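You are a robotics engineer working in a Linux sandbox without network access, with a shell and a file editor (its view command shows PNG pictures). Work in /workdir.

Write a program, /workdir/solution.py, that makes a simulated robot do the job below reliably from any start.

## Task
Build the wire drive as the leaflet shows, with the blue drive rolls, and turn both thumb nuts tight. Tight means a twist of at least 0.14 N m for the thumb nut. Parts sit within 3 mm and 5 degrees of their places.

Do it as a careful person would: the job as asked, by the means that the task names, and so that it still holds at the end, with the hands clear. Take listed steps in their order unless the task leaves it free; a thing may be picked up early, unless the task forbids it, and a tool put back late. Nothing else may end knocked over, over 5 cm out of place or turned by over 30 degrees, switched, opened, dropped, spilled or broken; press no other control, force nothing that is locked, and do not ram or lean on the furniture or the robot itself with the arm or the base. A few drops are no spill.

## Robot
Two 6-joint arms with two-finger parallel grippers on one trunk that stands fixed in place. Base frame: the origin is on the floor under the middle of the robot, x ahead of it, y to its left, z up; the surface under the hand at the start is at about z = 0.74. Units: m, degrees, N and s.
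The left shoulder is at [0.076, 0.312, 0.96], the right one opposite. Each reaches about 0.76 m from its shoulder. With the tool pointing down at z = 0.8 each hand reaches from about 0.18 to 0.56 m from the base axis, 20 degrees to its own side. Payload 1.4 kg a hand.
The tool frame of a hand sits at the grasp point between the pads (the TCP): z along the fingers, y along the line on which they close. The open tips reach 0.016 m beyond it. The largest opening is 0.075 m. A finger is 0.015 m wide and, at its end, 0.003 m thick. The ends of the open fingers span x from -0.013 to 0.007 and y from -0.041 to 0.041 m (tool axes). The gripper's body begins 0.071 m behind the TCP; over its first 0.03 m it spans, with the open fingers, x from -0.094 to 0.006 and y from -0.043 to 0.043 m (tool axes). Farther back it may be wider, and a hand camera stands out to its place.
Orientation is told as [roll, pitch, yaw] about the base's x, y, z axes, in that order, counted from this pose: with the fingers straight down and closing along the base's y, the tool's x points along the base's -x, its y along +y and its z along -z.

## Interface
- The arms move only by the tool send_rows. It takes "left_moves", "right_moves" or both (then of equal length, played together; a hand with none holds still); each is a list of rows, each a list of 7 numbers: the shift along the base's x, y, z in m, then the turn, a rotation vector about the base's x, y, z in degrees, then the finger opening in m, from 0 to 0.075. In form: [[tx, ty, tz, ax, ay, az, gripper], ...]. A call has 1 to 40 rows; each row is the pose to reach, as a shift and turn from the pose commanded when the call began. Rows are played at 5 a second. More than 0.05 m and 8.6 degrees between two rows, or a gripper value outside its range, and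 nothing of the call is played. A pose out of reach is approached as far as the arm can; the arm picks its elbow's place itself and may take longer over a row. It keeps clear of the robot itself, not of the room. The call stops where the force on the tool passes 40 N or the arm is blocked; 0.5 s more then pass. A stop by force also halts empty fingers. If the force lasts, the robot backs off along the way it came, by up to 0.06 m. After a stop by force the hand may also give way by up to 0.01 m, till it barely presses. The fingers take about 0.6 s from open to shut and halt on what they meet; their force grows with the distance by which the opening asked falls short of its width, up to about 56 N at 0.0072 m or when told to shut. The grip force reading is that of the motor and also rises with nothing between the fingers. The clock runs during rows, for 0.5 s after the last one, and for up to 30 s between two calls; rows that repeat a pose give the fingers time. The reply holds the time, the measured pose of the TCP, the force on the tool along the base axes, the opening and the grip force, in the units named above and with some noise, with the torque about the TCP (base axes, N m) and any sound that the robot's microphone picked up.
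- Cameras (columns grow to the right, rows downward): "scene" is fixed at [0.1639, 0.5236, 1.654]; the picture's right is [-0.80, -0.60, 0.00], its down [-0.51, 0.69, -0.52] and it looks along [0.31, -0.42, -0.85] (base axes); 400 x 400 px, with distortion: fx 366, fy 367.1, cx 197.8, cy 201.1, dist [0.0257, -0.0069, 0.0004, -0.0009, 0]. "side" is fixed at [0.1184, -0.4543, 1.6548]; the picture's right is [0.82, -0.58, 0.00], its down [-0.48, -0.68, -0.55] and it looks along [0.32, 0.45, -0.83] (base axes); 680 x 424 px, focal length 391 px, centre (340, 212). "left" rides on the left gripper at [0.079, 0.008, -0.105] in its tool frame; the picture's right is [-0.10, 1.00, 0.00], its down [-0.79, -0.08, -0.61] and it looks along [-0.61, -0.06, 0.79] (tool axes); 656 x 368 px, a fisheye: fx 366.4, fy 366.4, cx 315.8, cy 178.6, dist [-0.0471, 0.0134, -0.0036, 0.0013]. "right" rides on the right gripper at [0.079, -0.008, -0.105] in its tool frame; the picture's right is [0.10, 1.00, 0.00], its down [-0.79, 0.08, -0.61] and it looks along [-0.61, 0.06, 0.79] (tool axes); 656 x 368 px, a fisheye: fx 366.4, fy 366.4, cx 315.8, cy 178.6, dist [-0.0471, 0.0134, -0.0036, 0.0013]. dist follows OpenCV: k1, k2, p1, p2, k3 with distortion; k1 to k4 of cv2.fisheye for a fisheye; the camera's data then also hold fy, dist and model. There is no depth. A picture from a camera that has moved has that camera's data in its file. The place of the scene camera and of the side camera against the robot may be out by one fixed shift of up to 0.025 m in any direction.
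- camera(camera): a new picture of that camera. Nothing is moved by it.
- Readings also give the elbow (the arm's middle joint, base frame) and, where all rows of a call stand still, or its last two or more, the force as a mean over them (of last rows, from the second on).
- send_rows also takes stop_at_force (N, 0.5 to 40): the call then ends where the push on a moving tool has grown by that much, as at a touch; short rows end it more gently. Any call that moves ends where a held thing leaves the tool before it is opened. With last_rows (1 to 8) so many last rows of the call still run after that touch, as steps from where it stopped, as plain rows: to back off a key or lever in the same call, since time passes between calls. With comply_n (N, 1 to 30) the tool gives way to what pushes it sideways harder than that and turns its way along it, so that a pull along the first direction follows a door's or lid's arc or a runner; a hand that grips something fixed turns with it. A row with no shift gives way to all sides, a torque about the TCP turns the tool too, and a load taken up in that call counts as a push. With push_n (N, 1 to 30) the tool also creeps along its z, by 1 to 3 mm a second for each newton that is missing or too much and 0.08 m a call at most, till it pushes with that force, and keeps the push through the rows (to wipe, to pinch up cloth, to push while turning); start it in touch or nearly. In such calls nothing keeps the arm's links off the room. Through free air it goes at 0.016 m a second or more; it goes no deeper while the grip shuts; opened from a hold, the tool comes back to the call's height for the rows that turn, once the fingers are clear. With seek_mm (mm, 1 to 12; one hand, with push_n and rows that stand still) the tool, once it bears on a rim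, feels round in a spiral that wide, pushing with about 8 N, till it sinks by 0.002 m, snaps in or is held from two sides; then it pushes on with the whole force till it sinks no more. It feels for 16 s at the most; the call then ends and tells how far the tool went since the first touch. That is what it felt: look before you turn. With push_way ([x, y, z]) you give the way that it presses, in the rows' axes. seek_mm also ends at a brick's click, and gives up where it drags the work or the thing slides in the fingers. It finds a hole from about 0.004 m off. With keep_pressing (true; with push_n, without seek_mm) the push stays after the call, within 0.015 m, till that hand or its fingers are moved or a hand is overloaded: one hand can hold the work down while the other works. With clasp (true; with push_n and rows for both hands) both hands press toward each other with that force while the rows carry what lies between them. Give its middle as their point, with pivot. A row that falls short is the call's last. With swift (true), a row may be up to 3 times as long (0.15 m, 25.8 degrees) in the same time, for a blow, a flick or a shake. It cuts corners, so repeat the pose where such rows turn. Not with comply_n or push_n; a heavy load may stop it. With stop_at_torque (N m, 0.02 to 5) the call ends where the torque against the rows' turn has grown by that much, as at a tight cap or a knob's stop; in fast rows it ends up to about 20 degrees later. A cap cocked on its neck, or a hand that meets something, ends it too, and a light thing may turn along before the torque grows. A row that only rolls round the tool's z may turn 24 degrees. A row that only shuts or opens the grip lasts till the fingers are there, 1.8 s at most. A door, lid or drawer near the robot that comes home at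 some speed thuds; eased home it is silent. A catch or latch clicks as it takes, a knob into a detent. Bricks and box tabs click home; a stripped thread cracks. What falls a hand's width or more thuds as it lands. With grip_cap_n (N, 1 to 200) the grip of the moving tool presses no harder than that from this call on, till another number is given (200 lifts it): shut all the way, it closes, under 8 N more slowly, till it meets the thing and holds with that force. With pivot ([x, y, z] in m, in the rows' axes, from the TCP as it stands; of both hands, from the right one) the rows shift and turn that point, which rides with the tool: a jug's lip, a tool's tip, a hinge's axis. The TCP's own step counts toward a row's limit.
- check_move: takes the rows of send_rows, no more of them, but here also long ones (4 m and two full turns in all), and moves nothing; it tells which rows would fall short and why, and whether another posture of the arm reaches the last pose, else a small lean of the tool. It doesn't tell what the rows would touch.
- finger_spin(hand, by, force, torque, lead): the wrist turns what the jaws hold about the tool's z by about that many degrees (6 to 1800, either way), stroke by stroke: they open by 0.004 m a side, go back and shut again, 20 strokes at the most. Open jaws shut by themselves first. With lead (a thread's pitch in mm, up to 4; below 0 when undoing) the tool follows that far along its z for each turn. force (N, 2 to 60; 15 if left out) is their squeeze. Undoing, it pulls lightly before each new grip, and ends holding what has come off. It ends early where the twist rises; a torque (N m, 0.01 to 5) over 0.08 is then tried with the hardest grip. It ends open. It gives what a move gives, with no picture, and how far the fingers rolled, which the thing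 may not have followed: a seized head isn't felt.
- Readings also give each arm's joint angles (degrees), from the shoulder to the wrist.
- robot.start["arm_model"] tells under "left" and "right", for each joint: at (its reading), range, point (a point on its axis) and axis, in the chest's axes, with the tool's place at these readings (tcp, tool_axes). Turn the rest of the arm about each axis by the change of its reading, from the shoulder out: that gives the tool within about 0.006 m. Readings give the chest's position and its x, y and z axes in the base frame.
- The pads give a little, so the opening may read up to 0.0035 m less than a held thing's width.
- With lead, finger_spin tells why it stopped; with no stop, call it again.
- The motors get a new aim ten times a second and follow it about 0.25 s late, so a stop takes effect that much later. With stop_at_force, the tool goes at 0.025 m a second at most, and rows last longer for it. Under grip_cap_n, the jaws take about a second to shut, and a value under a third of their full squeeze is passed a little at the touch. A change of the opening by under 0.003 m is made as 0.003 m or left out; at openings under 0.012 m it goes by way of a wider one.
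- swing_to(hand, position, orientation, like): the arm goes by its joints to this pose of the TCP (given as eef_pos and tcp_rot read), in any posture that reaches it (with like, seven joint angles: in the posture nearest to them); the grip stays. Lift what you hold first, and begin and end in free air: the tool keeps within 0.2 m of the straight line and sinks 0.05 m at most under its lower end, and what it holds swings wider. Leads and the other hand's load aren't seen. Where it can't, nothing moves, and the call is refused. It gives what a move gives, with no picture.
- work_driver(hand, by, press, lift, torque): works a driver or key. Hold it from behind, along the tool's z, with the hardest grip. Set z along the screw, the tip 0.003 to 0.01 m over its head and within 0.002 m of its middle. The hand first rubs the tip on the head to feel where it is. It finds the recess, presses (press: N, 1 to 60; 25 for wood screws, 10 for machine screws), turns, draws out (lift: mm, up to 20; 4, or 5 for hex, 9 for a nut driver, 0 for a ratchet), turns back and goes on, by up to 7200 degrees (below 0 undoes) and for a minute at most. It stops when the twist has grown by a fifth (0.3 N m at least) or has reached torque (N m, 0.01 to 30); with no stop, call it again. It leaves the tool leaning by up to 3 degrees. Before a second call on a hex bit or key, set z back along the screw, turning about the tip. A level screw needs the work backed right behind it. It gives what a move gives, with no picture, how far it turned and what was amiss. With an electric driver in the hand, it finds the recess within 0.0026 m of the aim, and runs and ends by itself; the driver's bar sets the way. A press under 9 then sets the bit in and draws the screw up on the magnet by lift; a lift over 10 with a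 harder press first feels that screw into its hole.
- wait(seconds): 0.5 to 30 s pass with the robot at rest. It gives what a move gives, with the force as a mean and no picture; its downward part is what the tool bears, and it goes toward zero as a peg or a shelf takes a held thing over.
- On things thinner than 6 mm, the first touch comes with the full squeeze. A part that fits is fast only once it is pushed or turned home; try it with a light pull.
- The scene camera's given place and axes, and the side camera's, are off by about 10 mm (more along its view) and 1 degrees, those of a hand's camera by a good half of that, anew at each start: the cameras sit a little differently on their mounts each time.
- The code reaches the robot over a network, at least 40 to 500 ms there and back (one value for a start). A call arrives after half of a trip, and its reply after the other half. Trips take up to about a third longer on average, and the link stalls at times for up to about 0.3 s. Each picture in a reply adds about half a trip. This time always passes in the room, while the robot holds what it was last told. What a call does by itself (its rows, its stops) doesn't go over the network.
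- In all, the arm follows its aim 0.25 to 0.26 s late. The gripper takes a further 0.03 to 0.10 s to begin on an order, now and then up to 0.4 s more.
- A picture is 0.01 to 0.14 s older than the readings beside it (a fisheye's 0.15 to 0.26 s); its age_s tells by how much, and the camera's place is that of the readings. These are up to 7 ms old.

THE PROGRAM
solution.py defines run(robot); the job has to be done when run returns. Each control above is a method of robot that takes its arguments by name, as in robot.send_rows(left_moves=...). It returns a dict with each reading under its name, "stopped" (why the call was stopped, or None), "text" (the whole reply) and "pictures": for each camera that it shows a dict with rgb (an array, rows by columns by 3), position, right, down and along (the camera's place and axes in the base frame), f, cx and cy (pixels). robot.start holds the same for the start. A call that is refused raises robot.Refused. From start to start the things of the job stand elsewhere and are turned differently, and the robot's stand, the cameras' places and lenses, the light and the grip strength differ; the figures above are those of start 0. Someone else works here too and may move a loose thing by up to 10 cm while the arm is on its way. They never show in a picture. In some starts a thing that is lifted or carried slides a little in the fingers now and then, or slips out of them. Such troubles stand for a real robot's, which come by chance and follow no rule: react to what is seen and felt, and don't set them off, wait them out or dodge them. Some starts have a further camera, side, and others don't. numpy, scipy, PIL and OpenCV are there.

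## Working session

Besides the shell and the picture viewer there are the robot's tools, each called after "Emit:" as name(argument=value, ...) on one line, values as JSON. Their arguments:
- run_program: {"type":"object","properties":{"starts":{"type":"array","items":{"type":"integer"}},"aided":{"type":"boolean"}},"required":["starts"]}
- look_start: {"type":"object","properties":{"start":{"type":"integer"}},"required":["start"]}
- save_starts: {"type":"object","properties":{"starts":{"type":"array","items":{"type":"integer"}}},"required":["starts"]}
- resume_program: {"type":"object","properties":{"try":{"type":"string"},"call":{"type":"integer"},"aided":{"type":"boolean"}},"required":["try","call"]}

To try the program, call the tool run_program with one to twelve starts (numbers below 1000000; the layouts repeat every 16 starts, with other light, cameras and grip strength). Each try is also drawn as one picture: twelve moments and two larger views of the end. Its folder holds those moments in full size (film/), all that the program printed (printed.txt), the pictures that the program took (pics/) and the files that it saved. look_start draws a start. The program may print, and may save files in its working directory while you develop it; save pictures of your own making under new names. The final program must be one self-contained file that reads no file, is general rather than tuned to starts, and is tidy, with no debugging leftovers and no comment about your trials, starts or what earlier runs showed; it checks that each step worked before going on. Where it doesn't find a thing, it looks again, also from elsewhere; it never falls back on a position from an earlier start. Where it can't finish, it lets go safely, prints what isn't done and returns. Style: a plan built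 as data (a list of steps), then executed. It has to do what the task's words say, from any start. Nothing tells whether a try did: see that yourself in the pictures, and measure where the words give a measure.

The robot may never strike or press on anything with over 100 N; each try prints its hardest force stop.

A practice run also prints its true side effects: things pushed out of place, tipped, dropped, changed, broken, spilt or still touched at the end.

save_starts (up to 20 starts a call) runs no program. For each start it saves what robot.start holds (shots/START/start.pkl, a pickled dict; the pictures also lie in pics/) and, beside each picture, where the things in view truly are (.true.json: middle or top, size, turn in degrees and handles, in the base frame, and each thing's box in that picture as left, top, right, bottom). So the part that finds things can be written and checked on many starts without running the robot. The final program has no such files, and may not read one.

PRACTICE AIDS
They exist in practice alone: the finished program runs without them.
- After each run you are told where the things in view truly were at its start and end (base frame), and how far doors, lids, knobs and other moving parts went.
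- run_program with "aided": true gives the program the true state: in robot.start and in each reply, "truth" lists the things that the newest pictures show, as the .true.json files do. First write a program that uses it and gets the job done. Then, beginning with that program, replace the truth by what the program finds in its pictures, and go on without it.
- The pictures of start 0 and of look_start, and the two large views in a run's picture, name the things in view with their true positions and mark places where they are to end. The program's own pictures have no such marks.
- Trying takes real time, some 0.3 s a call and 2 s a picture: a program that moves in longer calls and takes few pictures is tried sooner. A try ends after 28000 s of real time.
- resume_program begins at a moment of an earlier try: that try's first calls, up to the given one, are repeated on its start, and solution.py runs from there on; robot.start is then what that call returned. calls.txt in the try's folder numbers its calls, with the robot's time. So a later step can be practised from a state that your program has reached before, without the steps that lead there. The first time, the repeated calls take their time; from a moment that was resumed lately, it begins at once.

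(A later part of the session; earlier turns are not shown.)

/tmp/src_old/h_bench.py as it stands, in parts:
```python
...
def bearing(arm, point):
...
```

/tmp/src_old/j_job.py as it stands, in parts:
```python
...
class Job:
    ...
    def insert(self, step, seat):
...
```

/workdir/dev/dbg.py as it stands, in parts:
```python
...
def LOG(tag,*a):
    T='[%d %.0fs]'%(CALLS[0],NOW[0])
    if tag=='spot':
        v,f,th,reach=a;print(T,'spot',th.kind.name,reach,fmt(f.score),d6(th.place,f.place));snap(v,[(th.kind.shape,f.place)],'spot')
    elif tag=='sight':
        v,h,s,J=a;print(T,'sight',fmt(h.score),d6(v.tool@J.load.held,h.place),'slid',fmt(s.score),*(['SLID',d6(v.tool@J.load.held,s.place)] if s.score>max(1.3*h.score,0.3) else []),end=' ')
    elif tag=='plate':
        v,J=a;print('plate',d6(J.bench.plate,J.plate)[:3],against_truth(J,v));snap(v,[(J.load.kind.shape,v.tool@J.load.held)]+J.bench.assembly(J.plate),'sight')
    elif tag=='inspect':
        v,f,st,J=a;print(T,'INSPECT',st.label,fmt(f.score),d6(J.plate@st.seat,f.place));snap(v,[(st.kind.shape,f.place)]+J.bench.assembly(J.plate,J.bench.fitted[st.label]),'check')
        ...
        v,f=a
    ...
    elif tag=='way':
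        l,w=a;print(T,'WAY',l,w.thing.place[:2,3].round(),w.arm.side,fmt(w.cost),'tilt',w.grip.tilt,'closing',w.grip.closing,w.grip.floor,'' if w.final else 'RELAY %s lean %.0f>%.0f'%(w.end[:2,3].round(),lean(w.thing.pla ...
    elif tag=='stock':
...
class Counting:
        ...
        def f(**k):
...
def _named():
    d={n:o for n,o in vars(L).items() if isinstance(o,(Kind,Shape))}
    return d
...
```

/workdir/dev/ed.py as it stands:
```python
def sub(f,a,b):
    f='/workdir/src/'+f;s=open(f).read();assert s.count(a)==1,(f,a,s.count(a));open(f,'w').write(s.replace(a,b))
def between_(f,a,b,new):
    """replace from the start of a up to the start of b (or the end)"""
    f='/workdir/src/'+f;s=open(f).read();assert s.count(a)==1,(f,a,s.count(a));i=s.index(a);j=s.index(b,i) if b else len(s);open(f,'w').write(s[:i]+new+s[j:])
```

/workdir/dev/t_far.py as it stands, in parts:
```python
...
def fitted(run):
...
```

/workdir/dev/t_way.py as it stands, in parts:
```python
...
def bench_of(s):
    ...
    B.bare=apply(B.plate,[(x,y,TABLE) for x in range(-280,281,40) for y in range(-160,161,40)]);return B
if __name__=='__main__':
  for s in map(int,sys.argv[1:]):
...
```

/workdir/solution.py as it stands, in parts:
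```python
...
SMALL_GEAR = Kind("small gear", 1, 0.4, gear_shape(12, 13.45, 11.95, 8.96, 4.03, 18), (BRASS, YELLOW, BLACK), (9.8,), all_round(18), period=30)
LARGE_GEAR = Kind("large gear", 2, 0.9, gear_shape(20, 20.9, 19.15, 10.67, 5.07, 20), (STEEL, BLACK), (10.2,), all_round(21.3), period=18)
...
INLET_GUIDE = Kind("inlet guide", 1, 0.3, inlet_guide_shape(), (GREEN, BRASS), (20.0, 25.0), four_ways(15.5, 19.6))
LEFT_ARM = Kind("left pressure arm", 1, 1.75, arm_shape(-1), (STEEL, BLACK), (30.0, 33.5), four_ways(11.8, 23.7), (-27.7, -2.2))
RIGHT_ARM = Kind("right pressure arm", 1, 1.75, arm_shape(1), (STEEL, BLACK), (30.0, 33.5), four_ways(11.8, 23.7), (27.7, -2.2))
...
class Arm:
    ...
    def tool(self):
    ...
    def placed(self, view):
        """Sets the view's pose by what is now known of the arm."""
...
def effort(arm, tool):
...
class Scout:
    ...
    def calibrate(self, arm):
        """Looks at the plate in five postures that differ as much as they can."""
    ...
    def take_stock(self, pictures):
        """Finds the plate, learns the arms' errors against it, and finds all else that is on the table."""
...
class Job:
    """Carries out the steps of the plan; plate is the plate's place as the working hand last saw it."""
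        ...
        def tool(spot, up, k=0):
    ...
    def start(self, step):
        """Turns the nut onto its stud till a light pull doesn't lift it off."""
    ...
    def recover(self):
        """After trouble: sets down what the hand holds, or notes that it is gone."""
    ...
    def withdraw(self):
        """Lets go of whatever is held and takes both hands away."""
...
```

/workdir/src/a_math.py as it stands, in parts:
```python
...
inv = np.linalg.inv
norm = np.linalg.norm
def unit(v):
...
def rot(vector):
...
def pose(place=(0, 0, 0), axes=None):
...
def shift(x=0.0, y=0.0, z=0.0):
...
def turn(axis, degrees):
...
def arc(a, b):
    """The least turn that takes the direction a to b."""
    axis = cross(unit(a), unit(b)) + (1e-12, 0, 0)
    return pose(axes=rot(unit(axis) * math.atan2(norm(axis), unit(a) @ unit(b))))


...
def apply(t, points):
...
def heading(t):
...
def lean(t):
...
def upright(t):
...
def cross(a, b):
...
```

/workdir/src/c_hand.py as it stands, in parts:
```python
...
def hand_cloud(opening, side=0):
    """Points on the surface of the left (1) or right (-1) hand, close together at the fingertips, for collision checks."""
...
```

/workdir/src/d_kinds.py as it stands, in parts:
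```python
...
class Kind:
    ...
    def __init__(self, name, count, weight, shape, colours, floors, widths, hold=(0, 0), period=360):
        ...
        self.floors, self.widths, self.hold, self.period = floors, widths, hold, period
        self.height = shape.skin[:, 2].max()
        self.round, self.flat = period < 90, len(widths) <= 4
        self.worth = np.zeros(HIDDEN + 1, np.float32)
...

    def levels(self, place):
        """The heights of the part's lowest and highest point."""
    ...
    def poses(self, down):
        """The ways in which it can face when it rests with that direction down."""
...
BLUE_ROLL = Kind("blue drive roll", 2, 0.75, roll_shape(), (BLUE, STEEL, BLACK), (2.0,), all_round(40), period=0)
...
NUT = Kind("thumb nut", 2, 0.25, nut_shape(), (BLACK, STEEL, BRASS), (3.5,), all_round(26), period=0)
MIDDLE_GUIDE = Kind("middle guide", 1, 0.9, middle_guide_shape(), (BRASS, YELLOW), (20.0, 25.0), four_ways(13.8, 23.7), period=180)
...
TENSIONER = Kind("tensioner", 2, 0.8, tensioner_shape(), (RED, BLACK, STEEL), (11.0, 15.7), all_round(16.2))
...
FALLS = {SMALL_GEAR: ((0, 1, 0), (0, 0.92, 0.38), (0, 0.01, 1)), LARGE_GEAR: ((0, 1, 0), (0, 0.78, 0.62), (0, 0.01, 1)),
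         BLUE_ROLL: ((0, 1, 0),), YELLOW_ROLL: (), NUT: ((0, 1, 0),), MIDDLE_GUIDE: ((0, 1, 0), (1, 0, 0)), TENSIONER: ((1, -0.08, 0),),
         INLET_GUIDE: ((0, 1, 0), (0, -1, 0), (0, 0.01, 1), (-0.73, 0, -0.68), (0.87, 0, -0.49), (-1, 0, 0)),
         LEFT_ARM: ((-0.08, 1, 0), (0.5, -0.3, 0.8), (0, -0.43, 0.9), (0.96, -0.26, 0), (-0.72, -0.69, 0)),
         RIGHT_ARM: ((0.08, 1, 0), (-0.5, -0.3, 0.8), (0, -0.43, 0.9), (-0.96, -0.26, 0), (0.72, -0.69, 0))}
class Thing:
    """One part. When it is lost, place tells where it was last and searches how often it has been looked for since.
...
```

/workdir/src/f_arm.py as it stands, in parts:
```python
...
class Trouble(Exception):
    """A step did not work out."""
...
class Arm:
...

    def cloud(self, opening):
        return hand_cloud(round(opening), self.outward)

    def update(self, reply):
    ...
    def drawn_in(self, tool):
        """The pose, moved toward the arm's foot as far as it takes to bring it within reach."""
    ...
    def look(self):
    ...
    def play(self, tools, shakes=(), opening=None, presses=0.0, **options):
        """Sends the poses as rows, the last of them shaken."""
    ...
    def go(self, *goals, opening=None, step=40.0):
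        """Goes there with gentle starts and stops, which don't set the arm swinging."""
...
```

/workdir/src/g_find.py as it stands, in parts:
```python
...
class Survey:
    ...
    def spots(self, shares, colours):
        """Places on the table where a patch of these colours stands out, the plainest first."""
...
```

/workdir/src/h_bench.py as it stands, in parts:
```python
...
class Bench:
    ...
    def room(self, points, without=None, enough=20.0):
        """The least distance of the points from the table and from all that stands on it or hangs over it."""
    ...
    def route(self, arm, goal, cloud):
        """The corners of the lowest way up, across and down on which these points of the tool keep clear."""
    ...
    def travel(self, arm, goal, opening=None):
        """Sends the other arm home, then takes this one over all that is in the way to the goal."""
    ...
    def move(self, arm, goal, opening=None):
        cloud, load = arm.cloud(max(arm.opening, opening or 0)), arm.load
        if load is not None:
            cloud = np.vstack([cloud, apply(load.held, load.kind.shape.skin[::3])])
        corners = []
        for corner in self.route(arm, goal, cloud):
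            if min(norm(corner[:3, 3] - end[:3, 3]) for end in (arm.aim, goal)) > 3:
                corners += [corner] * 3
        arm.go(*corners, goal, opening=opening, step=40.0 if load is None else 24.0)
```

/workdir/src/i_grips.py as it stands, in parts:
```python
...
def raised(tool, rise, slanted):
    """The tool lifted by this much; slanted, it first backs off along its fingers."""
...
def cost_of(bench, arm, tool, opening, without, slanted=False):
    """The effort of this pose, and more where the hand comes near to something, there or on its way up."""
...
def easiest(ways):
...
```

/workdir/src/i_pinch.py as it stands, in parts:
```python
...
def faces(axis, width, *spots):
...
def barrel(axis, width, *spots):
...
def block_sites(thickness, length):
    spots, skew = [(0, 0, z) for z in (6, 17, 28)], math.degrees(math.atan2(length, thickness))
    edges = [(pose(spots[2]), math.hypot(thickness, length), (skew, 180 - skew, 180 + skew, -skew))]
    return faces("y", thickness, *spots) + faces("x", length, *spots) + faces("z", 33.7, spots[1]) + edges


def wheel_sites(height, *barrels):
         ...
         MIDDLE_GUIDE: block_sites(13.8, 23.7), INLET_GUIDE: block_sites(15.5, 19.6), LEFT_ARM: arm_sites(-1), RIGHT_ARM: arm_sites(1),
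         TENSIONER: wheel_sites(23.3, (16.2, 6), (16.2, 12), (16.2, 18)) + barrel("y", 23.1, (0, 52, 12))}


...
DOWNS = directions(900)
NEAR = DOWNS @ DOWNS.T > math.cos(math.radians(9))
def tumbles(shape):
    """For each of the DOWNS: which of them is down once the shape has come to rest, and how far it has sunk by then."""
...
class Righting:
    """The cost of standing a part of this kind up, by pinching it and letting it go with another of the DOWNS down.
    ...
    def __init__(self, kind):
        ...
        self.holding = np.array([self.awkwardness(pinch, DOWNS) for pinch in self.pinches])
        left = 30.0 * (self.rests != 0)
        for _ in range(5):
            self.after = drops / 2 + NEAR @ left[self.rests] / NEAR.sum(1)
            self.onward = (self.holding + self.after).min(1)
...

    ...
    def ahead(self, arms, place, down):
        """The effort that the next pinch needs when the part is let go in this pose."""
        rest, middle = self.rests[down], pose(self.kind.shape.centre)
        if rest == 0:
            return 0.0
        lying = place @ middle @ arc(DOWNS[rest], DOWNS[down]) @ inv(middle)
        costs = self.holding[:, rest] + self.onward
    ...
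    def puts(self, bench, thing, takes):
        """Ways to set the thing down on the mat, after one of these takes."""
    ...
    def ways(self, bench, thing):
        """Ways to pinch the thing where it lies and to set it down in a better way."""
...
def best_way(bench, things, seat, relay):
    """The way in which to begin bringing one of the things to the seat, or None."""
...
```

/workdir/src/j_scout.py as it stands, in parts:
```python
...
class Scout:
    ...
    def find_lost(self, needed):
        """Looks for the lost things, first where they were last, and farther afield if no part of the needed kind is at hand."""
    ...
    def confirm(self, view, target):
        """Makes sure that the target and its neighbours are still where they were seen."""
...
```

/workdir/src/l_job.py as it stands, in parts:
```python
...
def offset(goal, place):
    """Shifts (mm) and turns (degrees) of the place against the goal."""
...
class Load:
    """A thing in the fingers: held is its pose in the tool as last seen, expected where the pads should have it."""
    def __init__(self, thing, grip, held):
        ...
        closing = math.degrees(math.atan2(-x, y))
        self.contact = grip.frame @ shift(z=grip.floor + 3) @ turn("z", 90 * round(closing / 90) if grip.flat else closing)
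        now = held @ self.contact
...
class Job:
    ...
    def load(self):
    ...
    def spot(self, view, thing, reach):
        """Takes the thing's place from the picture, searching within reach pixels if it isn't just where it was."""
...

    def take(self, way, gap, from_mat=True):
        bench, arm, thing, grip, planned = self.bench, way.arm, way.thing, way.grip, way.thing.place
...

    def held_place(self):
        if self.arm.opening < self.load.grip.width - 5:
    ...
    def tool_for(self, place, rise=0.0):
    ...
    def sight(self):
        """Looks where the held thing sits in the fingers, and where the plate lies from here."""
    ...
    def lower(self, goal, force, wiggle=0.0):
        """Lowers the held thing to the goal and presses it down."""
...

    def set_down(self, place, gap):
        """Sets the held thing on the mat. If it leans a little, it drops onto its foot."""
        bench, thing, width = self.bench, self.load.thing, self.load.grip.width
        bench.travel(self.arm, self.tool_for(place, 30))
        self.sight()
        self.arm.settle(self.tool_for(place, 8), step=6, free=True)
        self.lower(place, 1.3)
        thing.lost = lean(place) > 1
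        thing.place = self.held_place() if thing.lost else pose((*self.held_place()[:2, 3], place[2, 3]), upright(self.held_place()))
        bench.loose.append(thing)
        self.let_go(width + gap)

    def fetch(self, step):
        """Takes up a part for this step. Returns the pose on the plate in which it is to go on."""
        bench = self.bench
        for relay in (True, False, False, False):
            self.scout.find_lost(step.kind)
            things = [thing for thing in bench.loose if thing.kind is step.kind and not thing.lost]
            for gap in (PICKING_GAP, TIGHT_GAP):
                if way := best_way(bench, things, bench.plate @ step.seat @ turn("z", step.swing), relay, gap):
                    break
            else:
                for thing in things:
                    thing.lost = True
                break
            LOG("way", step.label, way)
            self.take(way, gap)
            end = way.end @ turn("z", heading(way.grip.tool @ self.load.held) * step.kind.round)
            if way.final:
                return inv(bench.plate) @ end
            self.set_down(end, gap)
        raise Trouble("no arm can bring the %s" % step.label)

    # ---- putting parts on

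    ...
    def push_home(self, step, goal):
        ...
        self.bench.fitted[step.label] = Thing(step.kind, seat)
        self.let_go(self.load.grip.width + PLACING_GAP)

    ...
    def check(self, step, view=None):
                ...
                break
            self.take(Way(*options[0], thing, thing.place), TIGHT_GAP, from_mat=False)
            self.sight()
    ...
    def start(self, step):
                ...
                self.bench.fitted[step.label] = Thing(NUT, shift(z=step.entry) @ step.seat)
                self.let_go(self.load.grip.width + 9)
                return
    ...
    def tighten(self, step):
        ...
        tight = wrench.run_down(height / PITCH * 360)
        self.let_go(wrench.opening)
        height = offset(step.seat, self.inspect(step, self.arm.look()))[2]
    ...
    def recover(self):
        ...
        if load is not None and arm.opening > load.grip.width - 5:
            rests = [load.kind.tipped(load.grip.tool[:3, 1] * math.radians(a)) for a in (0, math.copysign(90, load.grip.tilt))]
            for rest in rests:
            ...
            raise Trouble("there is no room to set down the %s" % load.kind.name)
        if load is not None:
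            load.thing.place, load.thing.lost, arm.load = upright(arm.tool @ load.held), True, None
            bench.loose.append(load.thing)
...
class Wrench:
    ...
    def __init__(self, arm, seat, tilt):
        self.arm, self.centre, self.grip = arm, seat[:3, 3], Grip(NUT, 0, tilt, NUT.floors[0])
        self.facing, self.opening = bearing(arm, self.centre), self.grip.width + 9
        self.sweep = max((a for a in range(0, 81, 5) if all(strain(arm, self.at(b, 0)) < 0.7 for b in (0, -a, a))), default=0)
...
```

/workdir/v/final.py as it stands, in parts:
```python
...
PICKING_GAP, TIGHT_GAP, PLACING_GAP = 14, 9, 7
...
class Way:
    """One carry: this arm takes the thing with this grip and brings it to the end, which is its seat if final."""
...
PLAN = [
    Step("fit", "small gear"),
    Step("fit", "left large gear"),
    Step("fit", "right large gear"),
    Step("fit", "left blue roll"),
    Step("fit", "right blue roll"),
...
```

```bash
cd /workdir && python3 - <<'EOF'
import sys; sys.path.insert(0,'dev')
from ed import *
sub('i_pinch.py','''    spots, skew = [(0, 0, z) for z in (6, 17, 28)], math.degrees(math.atan2(length, thickness))
    edges = [(pose(spots[2]), math.hypot(thickness, length), (skew, 180 - skew, 180 + skew, -skew))]
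    return faces("y", thickness, *spots) + faces("x", length, *spots) + faces("z", 33.7, spots[1]) + edges''','''    spots, skew = [(0, 0, z) for z in (3, 9, 17, 25, 31)], math.degrees(math.atan2(length, thickness))
    edges = [(pose(spot), math.hypot(thickness, length), (skew, 180 - skew, 180 + skew, -skew)) for spot in spots[3:]]
    return faces("y", thickness, *spots) + faces("x", length, *spots) + faces("z", 33.7, spots[2]) + edges''')
sub('i_pinch.py','''TENSIONER: wheel_sites(23.3, (16.2, 6), (16.2, 12), (16.2, 18)) + barrel("y", 23.1, (0, 52, 12))}
''','''TENSIONER: wheel_sites(23.3, (16.2, 5), (16.2, 19)) + barrel("y", 23.1, (0, 52, 12))}
REVERSIBLE = (BLUE_ROLL, NUT, TENSIONER)
''')
sub('i_pinch.py','''        left = 30.0 * (self.rests != 0)
''','''        self.stands = (self.rests == 0) | (self.rests == len(DOWNS) - 1) & (kind in REVERSIBLE)
        left = 30.0 * ~self.stands
''')
sub('i_pinch.py','''        rest, middle = self.rests[down], pose(self.kind.shape.centre)
        if rest == 0:
            return 0.0
''','''        if self.stands[down]:
            return 0.0
        rest, middle = self.rests[down], pose(self.kind.shape.centre)
''')
# job
sub('l_job.py','grip.frame @ shift(z=grip.floor + 3) @ turn(','grip.frame @ turn(')
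between_('l_job.py','    def take(self, way, gap','    def held_place(','''    def take(self, way, from_mat=True):
        bench, arm, thing, grip, planned, opening = self.bench, way.arm, way.thing, way.grip, way.thing.place, way.grip.width + way.gap

        def grasp(rise=0.0):
            place = thing.place @ turn("z", heading(inv(thing.place) @ planned) * thing.kind.round)
            return arm.drawn_in(raised(place @ grip.tool, rise, grip.slanted))

        (lowest, highest), cloud = thing.kind.levels(planned), arm.cloud(opening)
        rises = max(highest + 16, lowest + 36) - apply(planned @ grip.tool, cloud)[:, 2].min() + np.arange(0, 41, 10)
        self.arm, above = arm, next((rise for rise in rises if bench.room(apply(grasp(rise), cloud), thing) > 9), rises[0])
        descent = (above - 3, *[(above + 12) / 2] * grip.slanted, 12, 0)
        thing.failures.append((arm, grasp()))
        bench.travel(arm, grasp(above), opening=opening)
        view = arm.look()
        if from_mat:
            self.scout.confirm(view, thing)
        self.spot(view, thing, 30)
        if from_mat and cost_of(bench, arm, grasp(), opening, thing, grip.slanted) == math.inf:
            raise Trouble("the %s needs another grip" % thing.kind.name)
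        thing.shaken = True
        arm.settle(*map(grasp, descent))
        for _ in range(4):
            self.spot(arm.look(), thing, 16)
            miss = offset(grasp(), arm.tool)[:3]
            LOG("at grasp", miss)
            if np.all(np.abs(miss) < (2.0, 2.3, 1.7)):
                break
            if miss[2] < -6:
                arm.settle(arm.drawn_in(raised(arm.aim, above - 5, grip.slanted)), grasp(above - 3), *map(grasp, descent))
            else:
                arm.settle(grasp(5), pose(0.5 * (arm.aim - arm.tool)[:3, 3]) @ grasp())
        arm.grip(0, grip_cap_n=200)
        LOG("closed", arm.opening, grip.width)
        if not -4 < arm.opening - grip.width < 2:
            thing.lost = True
            self.let_go(grip, way.gap)
            raise Trouble("the fingers did not get the %s" % thing.kind.name)
        arm.load, thing.failures = Load(thing, grip, inv(arm.tool) @ thing.place), []
        bench.loose.remove(thing)
        if grip.slanted:
            self.back_out()

    def back_out(self):
        """Draws the held thing out along the fingers if there is more room that way than straight up."""
        arm, cloud = self.arm, self.arm.cloud(self.arm.opening, self.load)
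        up, back = (self.bench.room(np.vstack([apply(raised(arm.aim, rise, slanted), cloud) for rise in (8, 16, 25, 35, 50)]))
                    for slanted in (False, True))
        if up < min(back, 2):
            arm.go(arm.drawn_in(raised(arm.aim, 25, True)), step=5)

    def let_go(self, grip, gap):
        arm, self.arm.load = self.arm, None
        arm.play([arm.tool] * 3)
        arm.grip(grip.width + gap)
        arm.go(*(arm.drawn_in(raised(arm.aim, rise, grip.slanted)) for rise in (15, 38)), step=8)

''')
between_('l_job.py','    def set_down(self, place, gap):','    # ---- putting parts on','''    def set_down(self, place, gap):
        """Sets the held thing on the mat. If it leans, it drops onto its foot or its side."""
        bench, thing, grip = self.bench, self.load.thing, self.load.grip
        bench.travel(self.arm, self.tool_for(place, 30))
        self.sight()
        self.arm.settle(self.tool_for(place, 8), step=6, free=True)
        self.lower(place, 1.3)
        thing.lost = lean(place) > 1
        thing.place = self.held_place() if thing.lost else pose((*self.held_place()[:2, 3], place[2, 3]), upright(self.held_place()))
        bench.loose.append(thing)
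        self.let_go(grip, gap)

    def fetch(self, step):
        """Takes up a part for this step. Returns the pose on the plate in which it is to go on."""
        bench = self.bench
        for relay in (True, False, False, False, False):
            self.scout.find_lost(step.kind)
            things = [thing for thing in bench.loose if thing.kind is step.kind and not thing.lost]
            way = best_way(bench, things, bench.plate @ step.seat @ turn("z", step.swing), relay)
            if way is None:
                for thing in things:
                    thing.lost = True
                break
            LOG("way", step.label, way)
            self.take(way)
            end = way.end @ turn("z", heading(way.grip.tool @ self.load.held) * step.kind.round)
            if way.final:
                return inv(bench.plate) @ end
            self.set_down(end, way.gap)
        raise Trouble("no arm can bring the %s" % step.label)

''')
sub('l_job.py','self.let_go(self.load.grip.width + PLACING_GAP)','self.let_go(self.load.grip, PLACING_GAP)')
sub('l_job.py','self.let_go(self.load.grip.width + 9)','self.let_go(self.load.grip, TIGHT_GAP)')
sub('l_job.py','self.let_go(wrench.opening)','self.let_go(wrench.grip, TIGHT_GAP)')
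sub('l_job.py','bearing(arm, self.centre), self.grip.width + 9','bearing(arm, self.centre), self.grip.width + TIGHT_GAP')
sub('l_job.py','self.take(Way(*options[0], thing, thing.place), TIGHT_GAP, from_mat=False)','self.take(Way(*options[0], TIGHT_GAP, thing, thing.place), from_mat=False)')
between_('l_job.py','            rests = [load.kind.tipped','        if load is not None:\n            load.thing.place','''            load.thing.place = self.held_place()
            way = easiest(Righting(load.kind).puts(bench, load.thing, [(0, arm, load.grip)]))
            if way is None:
                raise Trouble("there is no room to set down the %s" % load.kind.name)
            self.set_down(way.end @ turn("z", heading(load.grip.tool @ load.held) * load.kind.round), way.gap)
''')
sub('l_job.py','''        if load is not None:
            load.thing.place''','''        elif load is not None:
            load.thing.place''')
sub('f_arm.py','''    def cloud(self, opening):
        return hand_cloud(round(opening), self.outward)
''','''    def cloud(self, opening, load=None):
        """Points on the hand and on its load, in the tool's frame."""
        cloud = hand_cloud(round(opening), self.outward)
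        return cloud if load is None else np.vstack([cloud, apply(load.held, load.kind.shape.skin[::3])])
''')
sub('h_bench.py','''        cloud, load = arm.cloud(max(arm.opening, opening or 0)), arm.load
        if load is not None:
            cloud = np.vstack([cloud, apply(load.held, load.kind.shape.skin[::3])])
        corners = []
        for corner in self.route(arm, goal, cloud):''','''        corners = []
        for corner in self.route(arm, goal, arm.cloud(max(arm.opening, opening or 0), arm.load)):''')
sub('h_bench.py','step=40.0 if load is None else 24.0','step=40.0 if arm.load is None else 24.0')
EOF
cat > dev/t_fall.py <<'EOF'
from t_way import *
import lib as L
L.LOG=lambda *a:None
def settle(k,end):
    R=Righting(k);d=int((DOWNS@-end[2,:3]).argmax());r=DOWNS[R.rests[d]]
    if R.stands[d]: r=np.array([0,0,np.sign(r[2])])
    else: r=min(((unit(np.array(f)*m)) for f in FALLS[k] for m in ((1,1,1),(-1,1,1),(1,-1,1))),key=lambda f:-f@r) if not k.round and k is not MIDDLE_GUIDE else r
    c=pose(k.shape.centre);p=end@c@arc(r,-end[2,:3])@inv(c)
    if R.stands[d] and r[2]>0: p=p@c@turn('y',180)@inv(c)
    return shift(z=740-k.levels(p)[0])@p
def state(s,k):
    B=bench_of(s);th=[t for t in B.loose if t.kind is k][0]
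    n=[st.kind for st in PLAN].index(k)
    for st in PLAN[:n]:
        if st.action!='tighten': B.loose.remove([t for t in B.loose if t.kind is st.kind][0]);B.fitted[st.label]=Thing(st.kind,st.seat)
    return B,th,PLAN[n]
def solve(B,th,st):
    o=''
    for i in range(6):
        w=best_way(B,[th],B.plate@st.seat,i==0)
        if w is None: return o+'NONE'
        o+='%s%.0f>'%('p' if w.grip.slanted else 'u',w.cost)
        if w.final: return o[:-1]
        th.place=settle(th.kind,w.end)
    return o+'LONG'
if __name__=='__main__':
  rng=np.random.default_rng(int(sys.argv[1]));N=int(sys.argv[2])
  for k in [eval(x) for x in sys.argv[3:]]:
    for down in FALLS[k]:
      out=[];t0=time.time()
      for i in range(N):
        s=rng.integers(16);B,th,st=state(s,k)
        p0=th.middle*(1,1,0)+(0,0,740)
        while True:
            p=p0+np.r_[rng.normal(0,20,2),0]+unit((B.plate[:3,3]-p0)*(1,1,0))*rng.uniform(0,80)
            th.place=pose(p)@turn('z',rng.uniform(0,15))@k.poses(down)[rng.integers(24)]
            if B.room(apply(th.place,k.shape.skin)+(0,0,2),th)>0: break
        r=B.room(apply(th.place,k.shape.skin)+(0,0,14),th);P=th.place;o=solve(B,th,st)
        if 'N' in o: o+='(%d %.0f,%.0f r%.0f)'%(s,*p[:2],r);pickle.dump((s,k.name,P),open('/workdir/v/fall_%d_%.0f.pkl'%(s,p[0]),'wb'))
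        out.append(o)
      print(k.name,down,'%.1fs'%((time.time()-t0)/N),' '.join(out),flush=True)
EOF
cd dev; export OMP_NUM_THREADS=1 OPENBLAS_NUM_THREADS=1; (timeout 570 python3 t_fall.py 1 6 RIGHT_ARM TENSIONER > ../v/fa.txt & timeout 570 python3 t_fall.py 2 3 INLET_GUIDE MIDDLE_GUIDE SMALL_GEAR LARGE_GEAR NUT BLUE_ROLL > ../v/fb.txt; wait); cat ../v/fa.txt ../v/fb.txt
```

```text
right pressure arm (0.08, 1, 0) 4.6s p11>u3 p10>u2 p11>u2 p10>u2 p17>u2 p10>u2
right pressure arm (-0.5, -0.3, 0.8) 6.1s p20>p5>NONE(5 588,217 r20) p11>p4>NONE(5 579,232 r20) p10>p4>NONE(8 608,-245 r20) p19>p11>p7>u2 p12>p4>NONE(4 559,85 r-0) p19>p5>NONE(6 601,114 r7)
right pressure arm (0, -0.43, 0.9) 8.4s p20>p10>p7>u1 p13>p6>NONE(9 609,250 r20) p21>p11>p6>u2 p15>p5>NONE(13 617,239 r20) p13>p4>NONE(12 595,245 r20) p13>p4>NONE(10 647,121 r20)
right pressure arm (-0.96, -0.26, 0) 4.6s p4>NONE(0 584,155 r0) p4>NONE(15 620,186 r20) p10>p4>NONE(12 603,229 r20) p10>p4>NONE(10 593,168 r15) p9>p5>NONE(5 614,328 r20) p4>NONE(4 551,79 r14)
right pressure arm (0.72, -0.69, 0) 5.7s p11>u2 p8>p6>NONE(11 597,197 r20) p11>u2 p12>p9>p6>NONE(8 580,-280 r19) p9>NONE(13 579,213 r20) p9>p5>NONE(6 629,159 r18)
tensioner (1, -0.08, 0) 13.3s p13>p5>u5 p11>p5>u4 p10>u5 p11>p5>u5 p11>u4>NONE(15 653,-142 r20) p13>u8
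inlet guide (0, 1, 0) 7.3s p10>p2>u5 p10>p2>u5 p10>p2>u4
inlet guide (0, -1, 0) 9.2s p10>p2>u4 p27>p9>p2>u10 p16>p10>p4>u5
inlet guide (0, 0.01, 1) 6.8s p9>p2>u5 p9>p2>u5 p8>p2>u4
inlet guide (-0.73, 0, -0.68) 4.5s p1>NONE(0 481,184 r20) p5>u5 p1>NONE(3 525,288 r20)
inlet guide (0.87, 0, -0.49) 7.2s p1>NONE(0 464,226 r20) p5>u3 p6>u3
inlet guide (-1, 0, 0) 8.3s p13>p2>u4>NONE(8 443,-237 r-1) p2>u4 p4>u5
middle guide (0, 1, 0) 7.7s p5>u3 p5>NONE(9 557,231 r20) p5>u3
middle guide (1, 0, 0) 4.7s NONE(0 462,132 r1) p4>u3 p10>p3>NONE(0 447,140 r1)
small gear (0, 1, 0) 11.8s p9>u0 p7>u0 p8>u0
small gear (0, 0.92, 0.38) 7.7s p10>u0 p10>p8>u0 p6>u0
small gear (0, 0.01, 1) 9.3s p11>p5>u0 p19>p5>u1 p11>p6>u0
large gear (0, 1, 0) 15.4s p7>p5>u0 p5>u0 p6>p5>u0
large gear (0, 0.78, 0.62) 16.9s p7>p6>p5>u0 p8>p5>u0 p8>p5>u0
large gear (0, 0.01, 1) 15.4s p12>p7>p5>u0 p11>p7>p6>p6>p6>p6>LONG(0 395,217 r20) p16>p8>p5>u1
thumb nut (0, 1, 0) 10.7s p5>u1 p5>u2 p9>p4>u1
blue drive roll (0, 1, 0) 12.1s p4>u2 p5>u2 p4>u2
/workdir/src/a_math.py:20: RuntimeWarning: invalid value encountered in divide
  return np.asarray(v, float) / norm(v)
/workdir/src/a_math.py:20: RuntimeWarning: invalid value encountered in divide
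  return np.asarray(v, float) / norm(v)
```

```bash
cd /workdir && python3 - <<'EOF'
import sys; sys.path.insert(0,'dev')
from ed import *
sub('a_math.py','''    axis = cross(unit(a), unit(b)) + (1e-12, 0, 0)
    return pose(axes=rot(unit(axis) * math.atan2(norm(axis), unit(a) @ unit(b))))''','''    axis = cross(unit(a), unit(b))
    return pose(axes=rot(unit(axis if norm(axis) > 1e-9 else (1, 0, 0)) * math.atan2(norm(axis), unit(a) @ unit(b))))''')
EOF
cd dev; rm -f ../v/fall_*; export OMP_NUM_THREADS=1 OPENBLAS_NUM_THREADS=1; (timeout 570 python3 t_fall.py 1 6 RIGHT_ARM TENSIONER > ../v/fa.txt & timeout 570 python3 t_fall.py 2 3 INLET_GUIDE MIDDLE_GUIDE > ../v/fb.txt; wait); cat ../v/fa.txt ../v/fb.txt
```

```text
right pressure arm (0.08, 1, 0) 4.1s p11>u3 p10>u2 p11>u2 p10>u2 p17>u2 p10>u2
right pressure arm (-0.5, -0.3, 0.8) 6.6s p20>p5>u2 p11>p4>u5 p10>p4>u4 p19>p11>p7>u2 p12>p4>u3 p19>p5>u3
right pressure arm (0, -0.43, 0.9) 9.4s p20>p10>p7>u1 p13>p6>u2 p21>p11>p6>u2 p15>p5>u2 p13>p4>u1>u2 p13>p4>u2>u2
right pressure arm (-0.96, -0.26, 0) 6.3s p4>u5 p4>u5 p10>p4>u1>u2 p10>p4>u5 p9>p5>u2 p4>u10
right pressure arm (0.72, -0.69, 0) 6.6s p11>u2 p8>p6>u2 p11>u2 p12>p9>p6>u1 p9>u1 p9>p5>u2
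tensioner (1, -0.08, 0) 19.9s p13>p5>u5 p11>p5>u4 p10>u5 p11>p5>u5 p11>u4>u4 p13>u8
inlet guide (0, 1, 0) 9.0s p10>p2>u5 p10>p2>u5 p10>p2>u4
inlet guide (0, -1, 0) 8.3s p10>p2>u4 p27>p9>p2>u10 p16>p10>p4>u5
inlet guide (0, 0.01, 1) 8.0s p9>p2>u5 p9>p2>u5 p8>p2>u4
inlet guide (-0.73, 0, -0.68) 3.7s p1>u5 p5>u5 p1>u3
inlet guide (0.87, 0, -0.49) 3.3s p1>u4 p5>u3 p6>u3
inlet guide (-1, 0, 0) 5.9s p13>p2>u4>u3 p2>u4 p4>u5
middle guide (0, 1, 0) 5.7s p5>u3 p5>u3 p5>u3
middle guide (1, 0, 0) 5.8s NONE(0 462,132 r1) p4>u3 p10>p3>u6
```

```bash
cd /workdir && python3 - <<'EOF'
import sys; sys.path.insert(0,'dev')
from ed import *
sub('i_pinch.py','drops / 2 + NEAR @ left[self.rests] / NEAR.sum(1)','drops / 2 + np.maximum(left[self.rests], NEAR @ left[self.rests] / NEAR.sum(1))')
s=open('dev/dbg.py').read()
s=s.replace("'tilt',w.grip.tilt,'closing',w.grip.closing,w.grip.floor,","*(('PINCH',w.grip.frame[:3,3],w.grip.width,'dir',w.grip.tool[:3,2],'across %.2f along %.2f'%tuple((w.thing.place@w.grip.tool)[2,1:3]),'down',-w.thing.place[2,:3],'>',-w.end[2,:3]) if w.grip.slanted else ('tilt',w.grip.tilt,'closing',w.grip.closing,w.grip.style[1])),'gap',w.gap,")
s=s.replace("isinstance(o,(Kind,Shape))}","isinstance(o,(Kind,Shape))}")
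open('dev/dbg.py','w').write(s)
EOF
cat > dev/x_tumble.py <<'EOF'
"""Practice only: lays parts down in fallen poses, has the program stand them up again, then drops parts on the plate."""
from dbg import *
import copy
S=START[0]
CASES=[(RIGHT_ARM,(-0.5,-0.3,0.8)),(LEFT_ARM,(0,-0.43,0.9)),(RIGHT_ARM,(0.72,-0.69,0)),(LEFT_ARM,(-0.08,1,0)),(TENSIONER,(1,0,0)),(INLET_GUIDE,(0,1,0)),
       (INLET_GUIDE,(0,0,1)),(MIDDLE_GUIDE,(0,1,0)),(MIDDLE_GUIDE,(0,0,1)),(SMALL_GEAR,(0,0.92,0.38)),(LARGE_GEAR,(0,0,1)),(NUT,(0,1,0))]
def near(kind,d,target): return (np.abs(d[...,2]-unit(target)[2])<0.15) if kind.round else d@unit(target)>0.95
def aimed(kind,target):
    R=copy.copy(Righting(kind));_,drops=tumbles(kind.shape);R.stands=near(kind,DOWNS[R.rests],target);left=30.0*~R.stands
    for _ in range(5):
        R.after=drops/2+np.maximum(left[R.rests],NEAR@left[R.rests]/NEAR.sum(1));R.onward=(R.holding+R.after).min(1);left=np.minimum(left,4+(R.holding+R.onward[:,None]).min(0))
    return R
def step_of(kind): return next(st for st in PLAN if st.kind is kind)
def tries(J,f,n=5):
    for _ in range(n):
        try:
            J.recover();return f()
        except Trouble as t: print('TROUBLE',t)
    raise Trouble('tries')
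def lay(J,kind,target):
    B=J.bench;R=aimed(kind,target);th=min((t for t in B.loose if t.kind is kind),key=lambda t:t.middle[0])
    for i in range(4):
        J.scout.find_lost(kind)
        if th.lost: raise Trouble('lost')
        if near(kind,-th.place[2,:3],target) or i==3: break
        w=easiest(R.ways(B,th))
        if w is None: print('no way to lay');break
        LOG('way','lay',w);J.take(w);J.set_down(w.end@turn('z',heading(w.grip.tool@J.load.held)*kind.round),w.gap)
    print('LAID',kind.name,-th.place[2,:3],'wanted',target);return th
def only(J,th):
    """fetches this very thing"""
    bw=L.best_way;L.best_way=lambda b,ts,*a:bw(b,[t for t in ts if t is th],*a)
    try: return tries(J,lambda:J.fetch(step_of(th.kind)))
    finally: L.best_way=bw
def drop(J,goal,rng,n):
    B,arm=J.bench,J.arm;load=arm.load
    for i in range(50):
        p=shift(rng.uniform(-70,70),rng.uniform(-45,45),rng.uniform(50,62))@pose(axes=goal)@turn('z',rng.uniform(-25,25));t=B.plate@p@inv(load.held)
        if effort(arm,t)<4: break
    B.travel(arm,t);last=J.held_place();arm.grip(arm.opening+16);arm.load=None;arm.go(arm.drawn_in(shift(z=30)@arm.aim));print('DROP',load.kind.name,p[:3,3])
    J.scout.views=[];J.scout.calibrate(arm);vs=[]
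    for v in J.scout.views:
        c=copy.copy(v.arm.placed(v));c.arm=None;vs.append(c)
    J.scout.views=[]
    pickle.dump((load.kind.name,B.plate,last,vs),open('drop%d.pkl'%n,'wb'))
def run(robot):
    J=Job(robot);J.scout.take_stock(robot.start['pictures']);rng=np.random.default_rng(S)
    kind,target=CASES[S%12];goal=None
    try:
        th=tries(J,lambda:lay(J,kind,target),3);goal=only(J,th);print('RIGHTED',kind.name,CALLS[0])
        drop(J,goal,rng,0)
    except Trouble as t: print('FAILED',t)
    others=[k for k in (SMALL_GEAR,LARGE_GEAR,BLUE_ROLL,NUT,MIDDLE_GUIDE,INLET_GUIDE,LEFT_ARM,TENSIONER) if k is not kind]
    try: drop(J,tries(J,lambda:J.fetch(step_of(others[S%7])),3),rng,1)
    except Trouble as t: print('FAILED2',t)
    J.withdraw()
EOF
python3 dev/build.py to v/chk.py && cp solution.py bak/final_052.py && cp v/chk.py solution.py && python3 dev/lint.py | grep -v "unused local"; python3 dev/build.py x x_tumble; cd dev && python3 -c "
import x_tumble as x
from t_fall import *
import dbg
B,th,st=state(3,RIGHT_ARM);R=x.aimed(RIGHT_ARM,(-0.5,-0.3,0.8));w=easiest(R.ways(B,th));dbg.LOG('way','lay',w)
w=best_way(B,[th],B.plate@st.seat,True);dbg.LOG('way','lay',w)
w=easiest(Righting(RIGHT_ARM).puts(B,th,[(0,w.arm,w.grip)]));dbg.LOG('way','lay',w)
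"
```

```text
unused def run
unused global run
stored never loaded ['height']
2311 lines; longest 150
[0 0s] WAY lay [669. 305.] left 21.87 PINCH [27.7 -2.2 35. ] 23.7 dir [-0.    0.64 -0.77] across 0.00 along -0.77 down [-0. -0. -1.] > [-0. -0. -1.] gap 11 RELAY [376.  12.] lean 0>0
[0 0s] WAY lay [669. 305.] left 4.05 tilt 40 closing 90 30.0 gap 14 
[0 0s] WAY lay [669. 305.] left 2.33 tilt 40 closing 90 30.0 gap 11 RELAY [483. 316.] lean 0>0
```

```bash
cd /workdir && sed -i 's/for i in range(4):/for i in range(5):/; s/or i==3: break/or i==4: break/' dev/x_tumble.py && python3 - <<'EOF'
import sys; sys.path.insert(0,'dev')
from ed import *
sub('d_kinds.py','        self.height = shape.skin[:, 2].max()\n','')
EOF
grep -n "\.height\b" src/*.py dev/dbg.py dev/x_tumble.py dev/t_way.py dev/t_plan.py; cat solution.py
```

```text
import sys; sys.path.insert(0,'/workdir/dev')
import dbg,x_tumble
run=dbg.logged(x_tumble.run)
```

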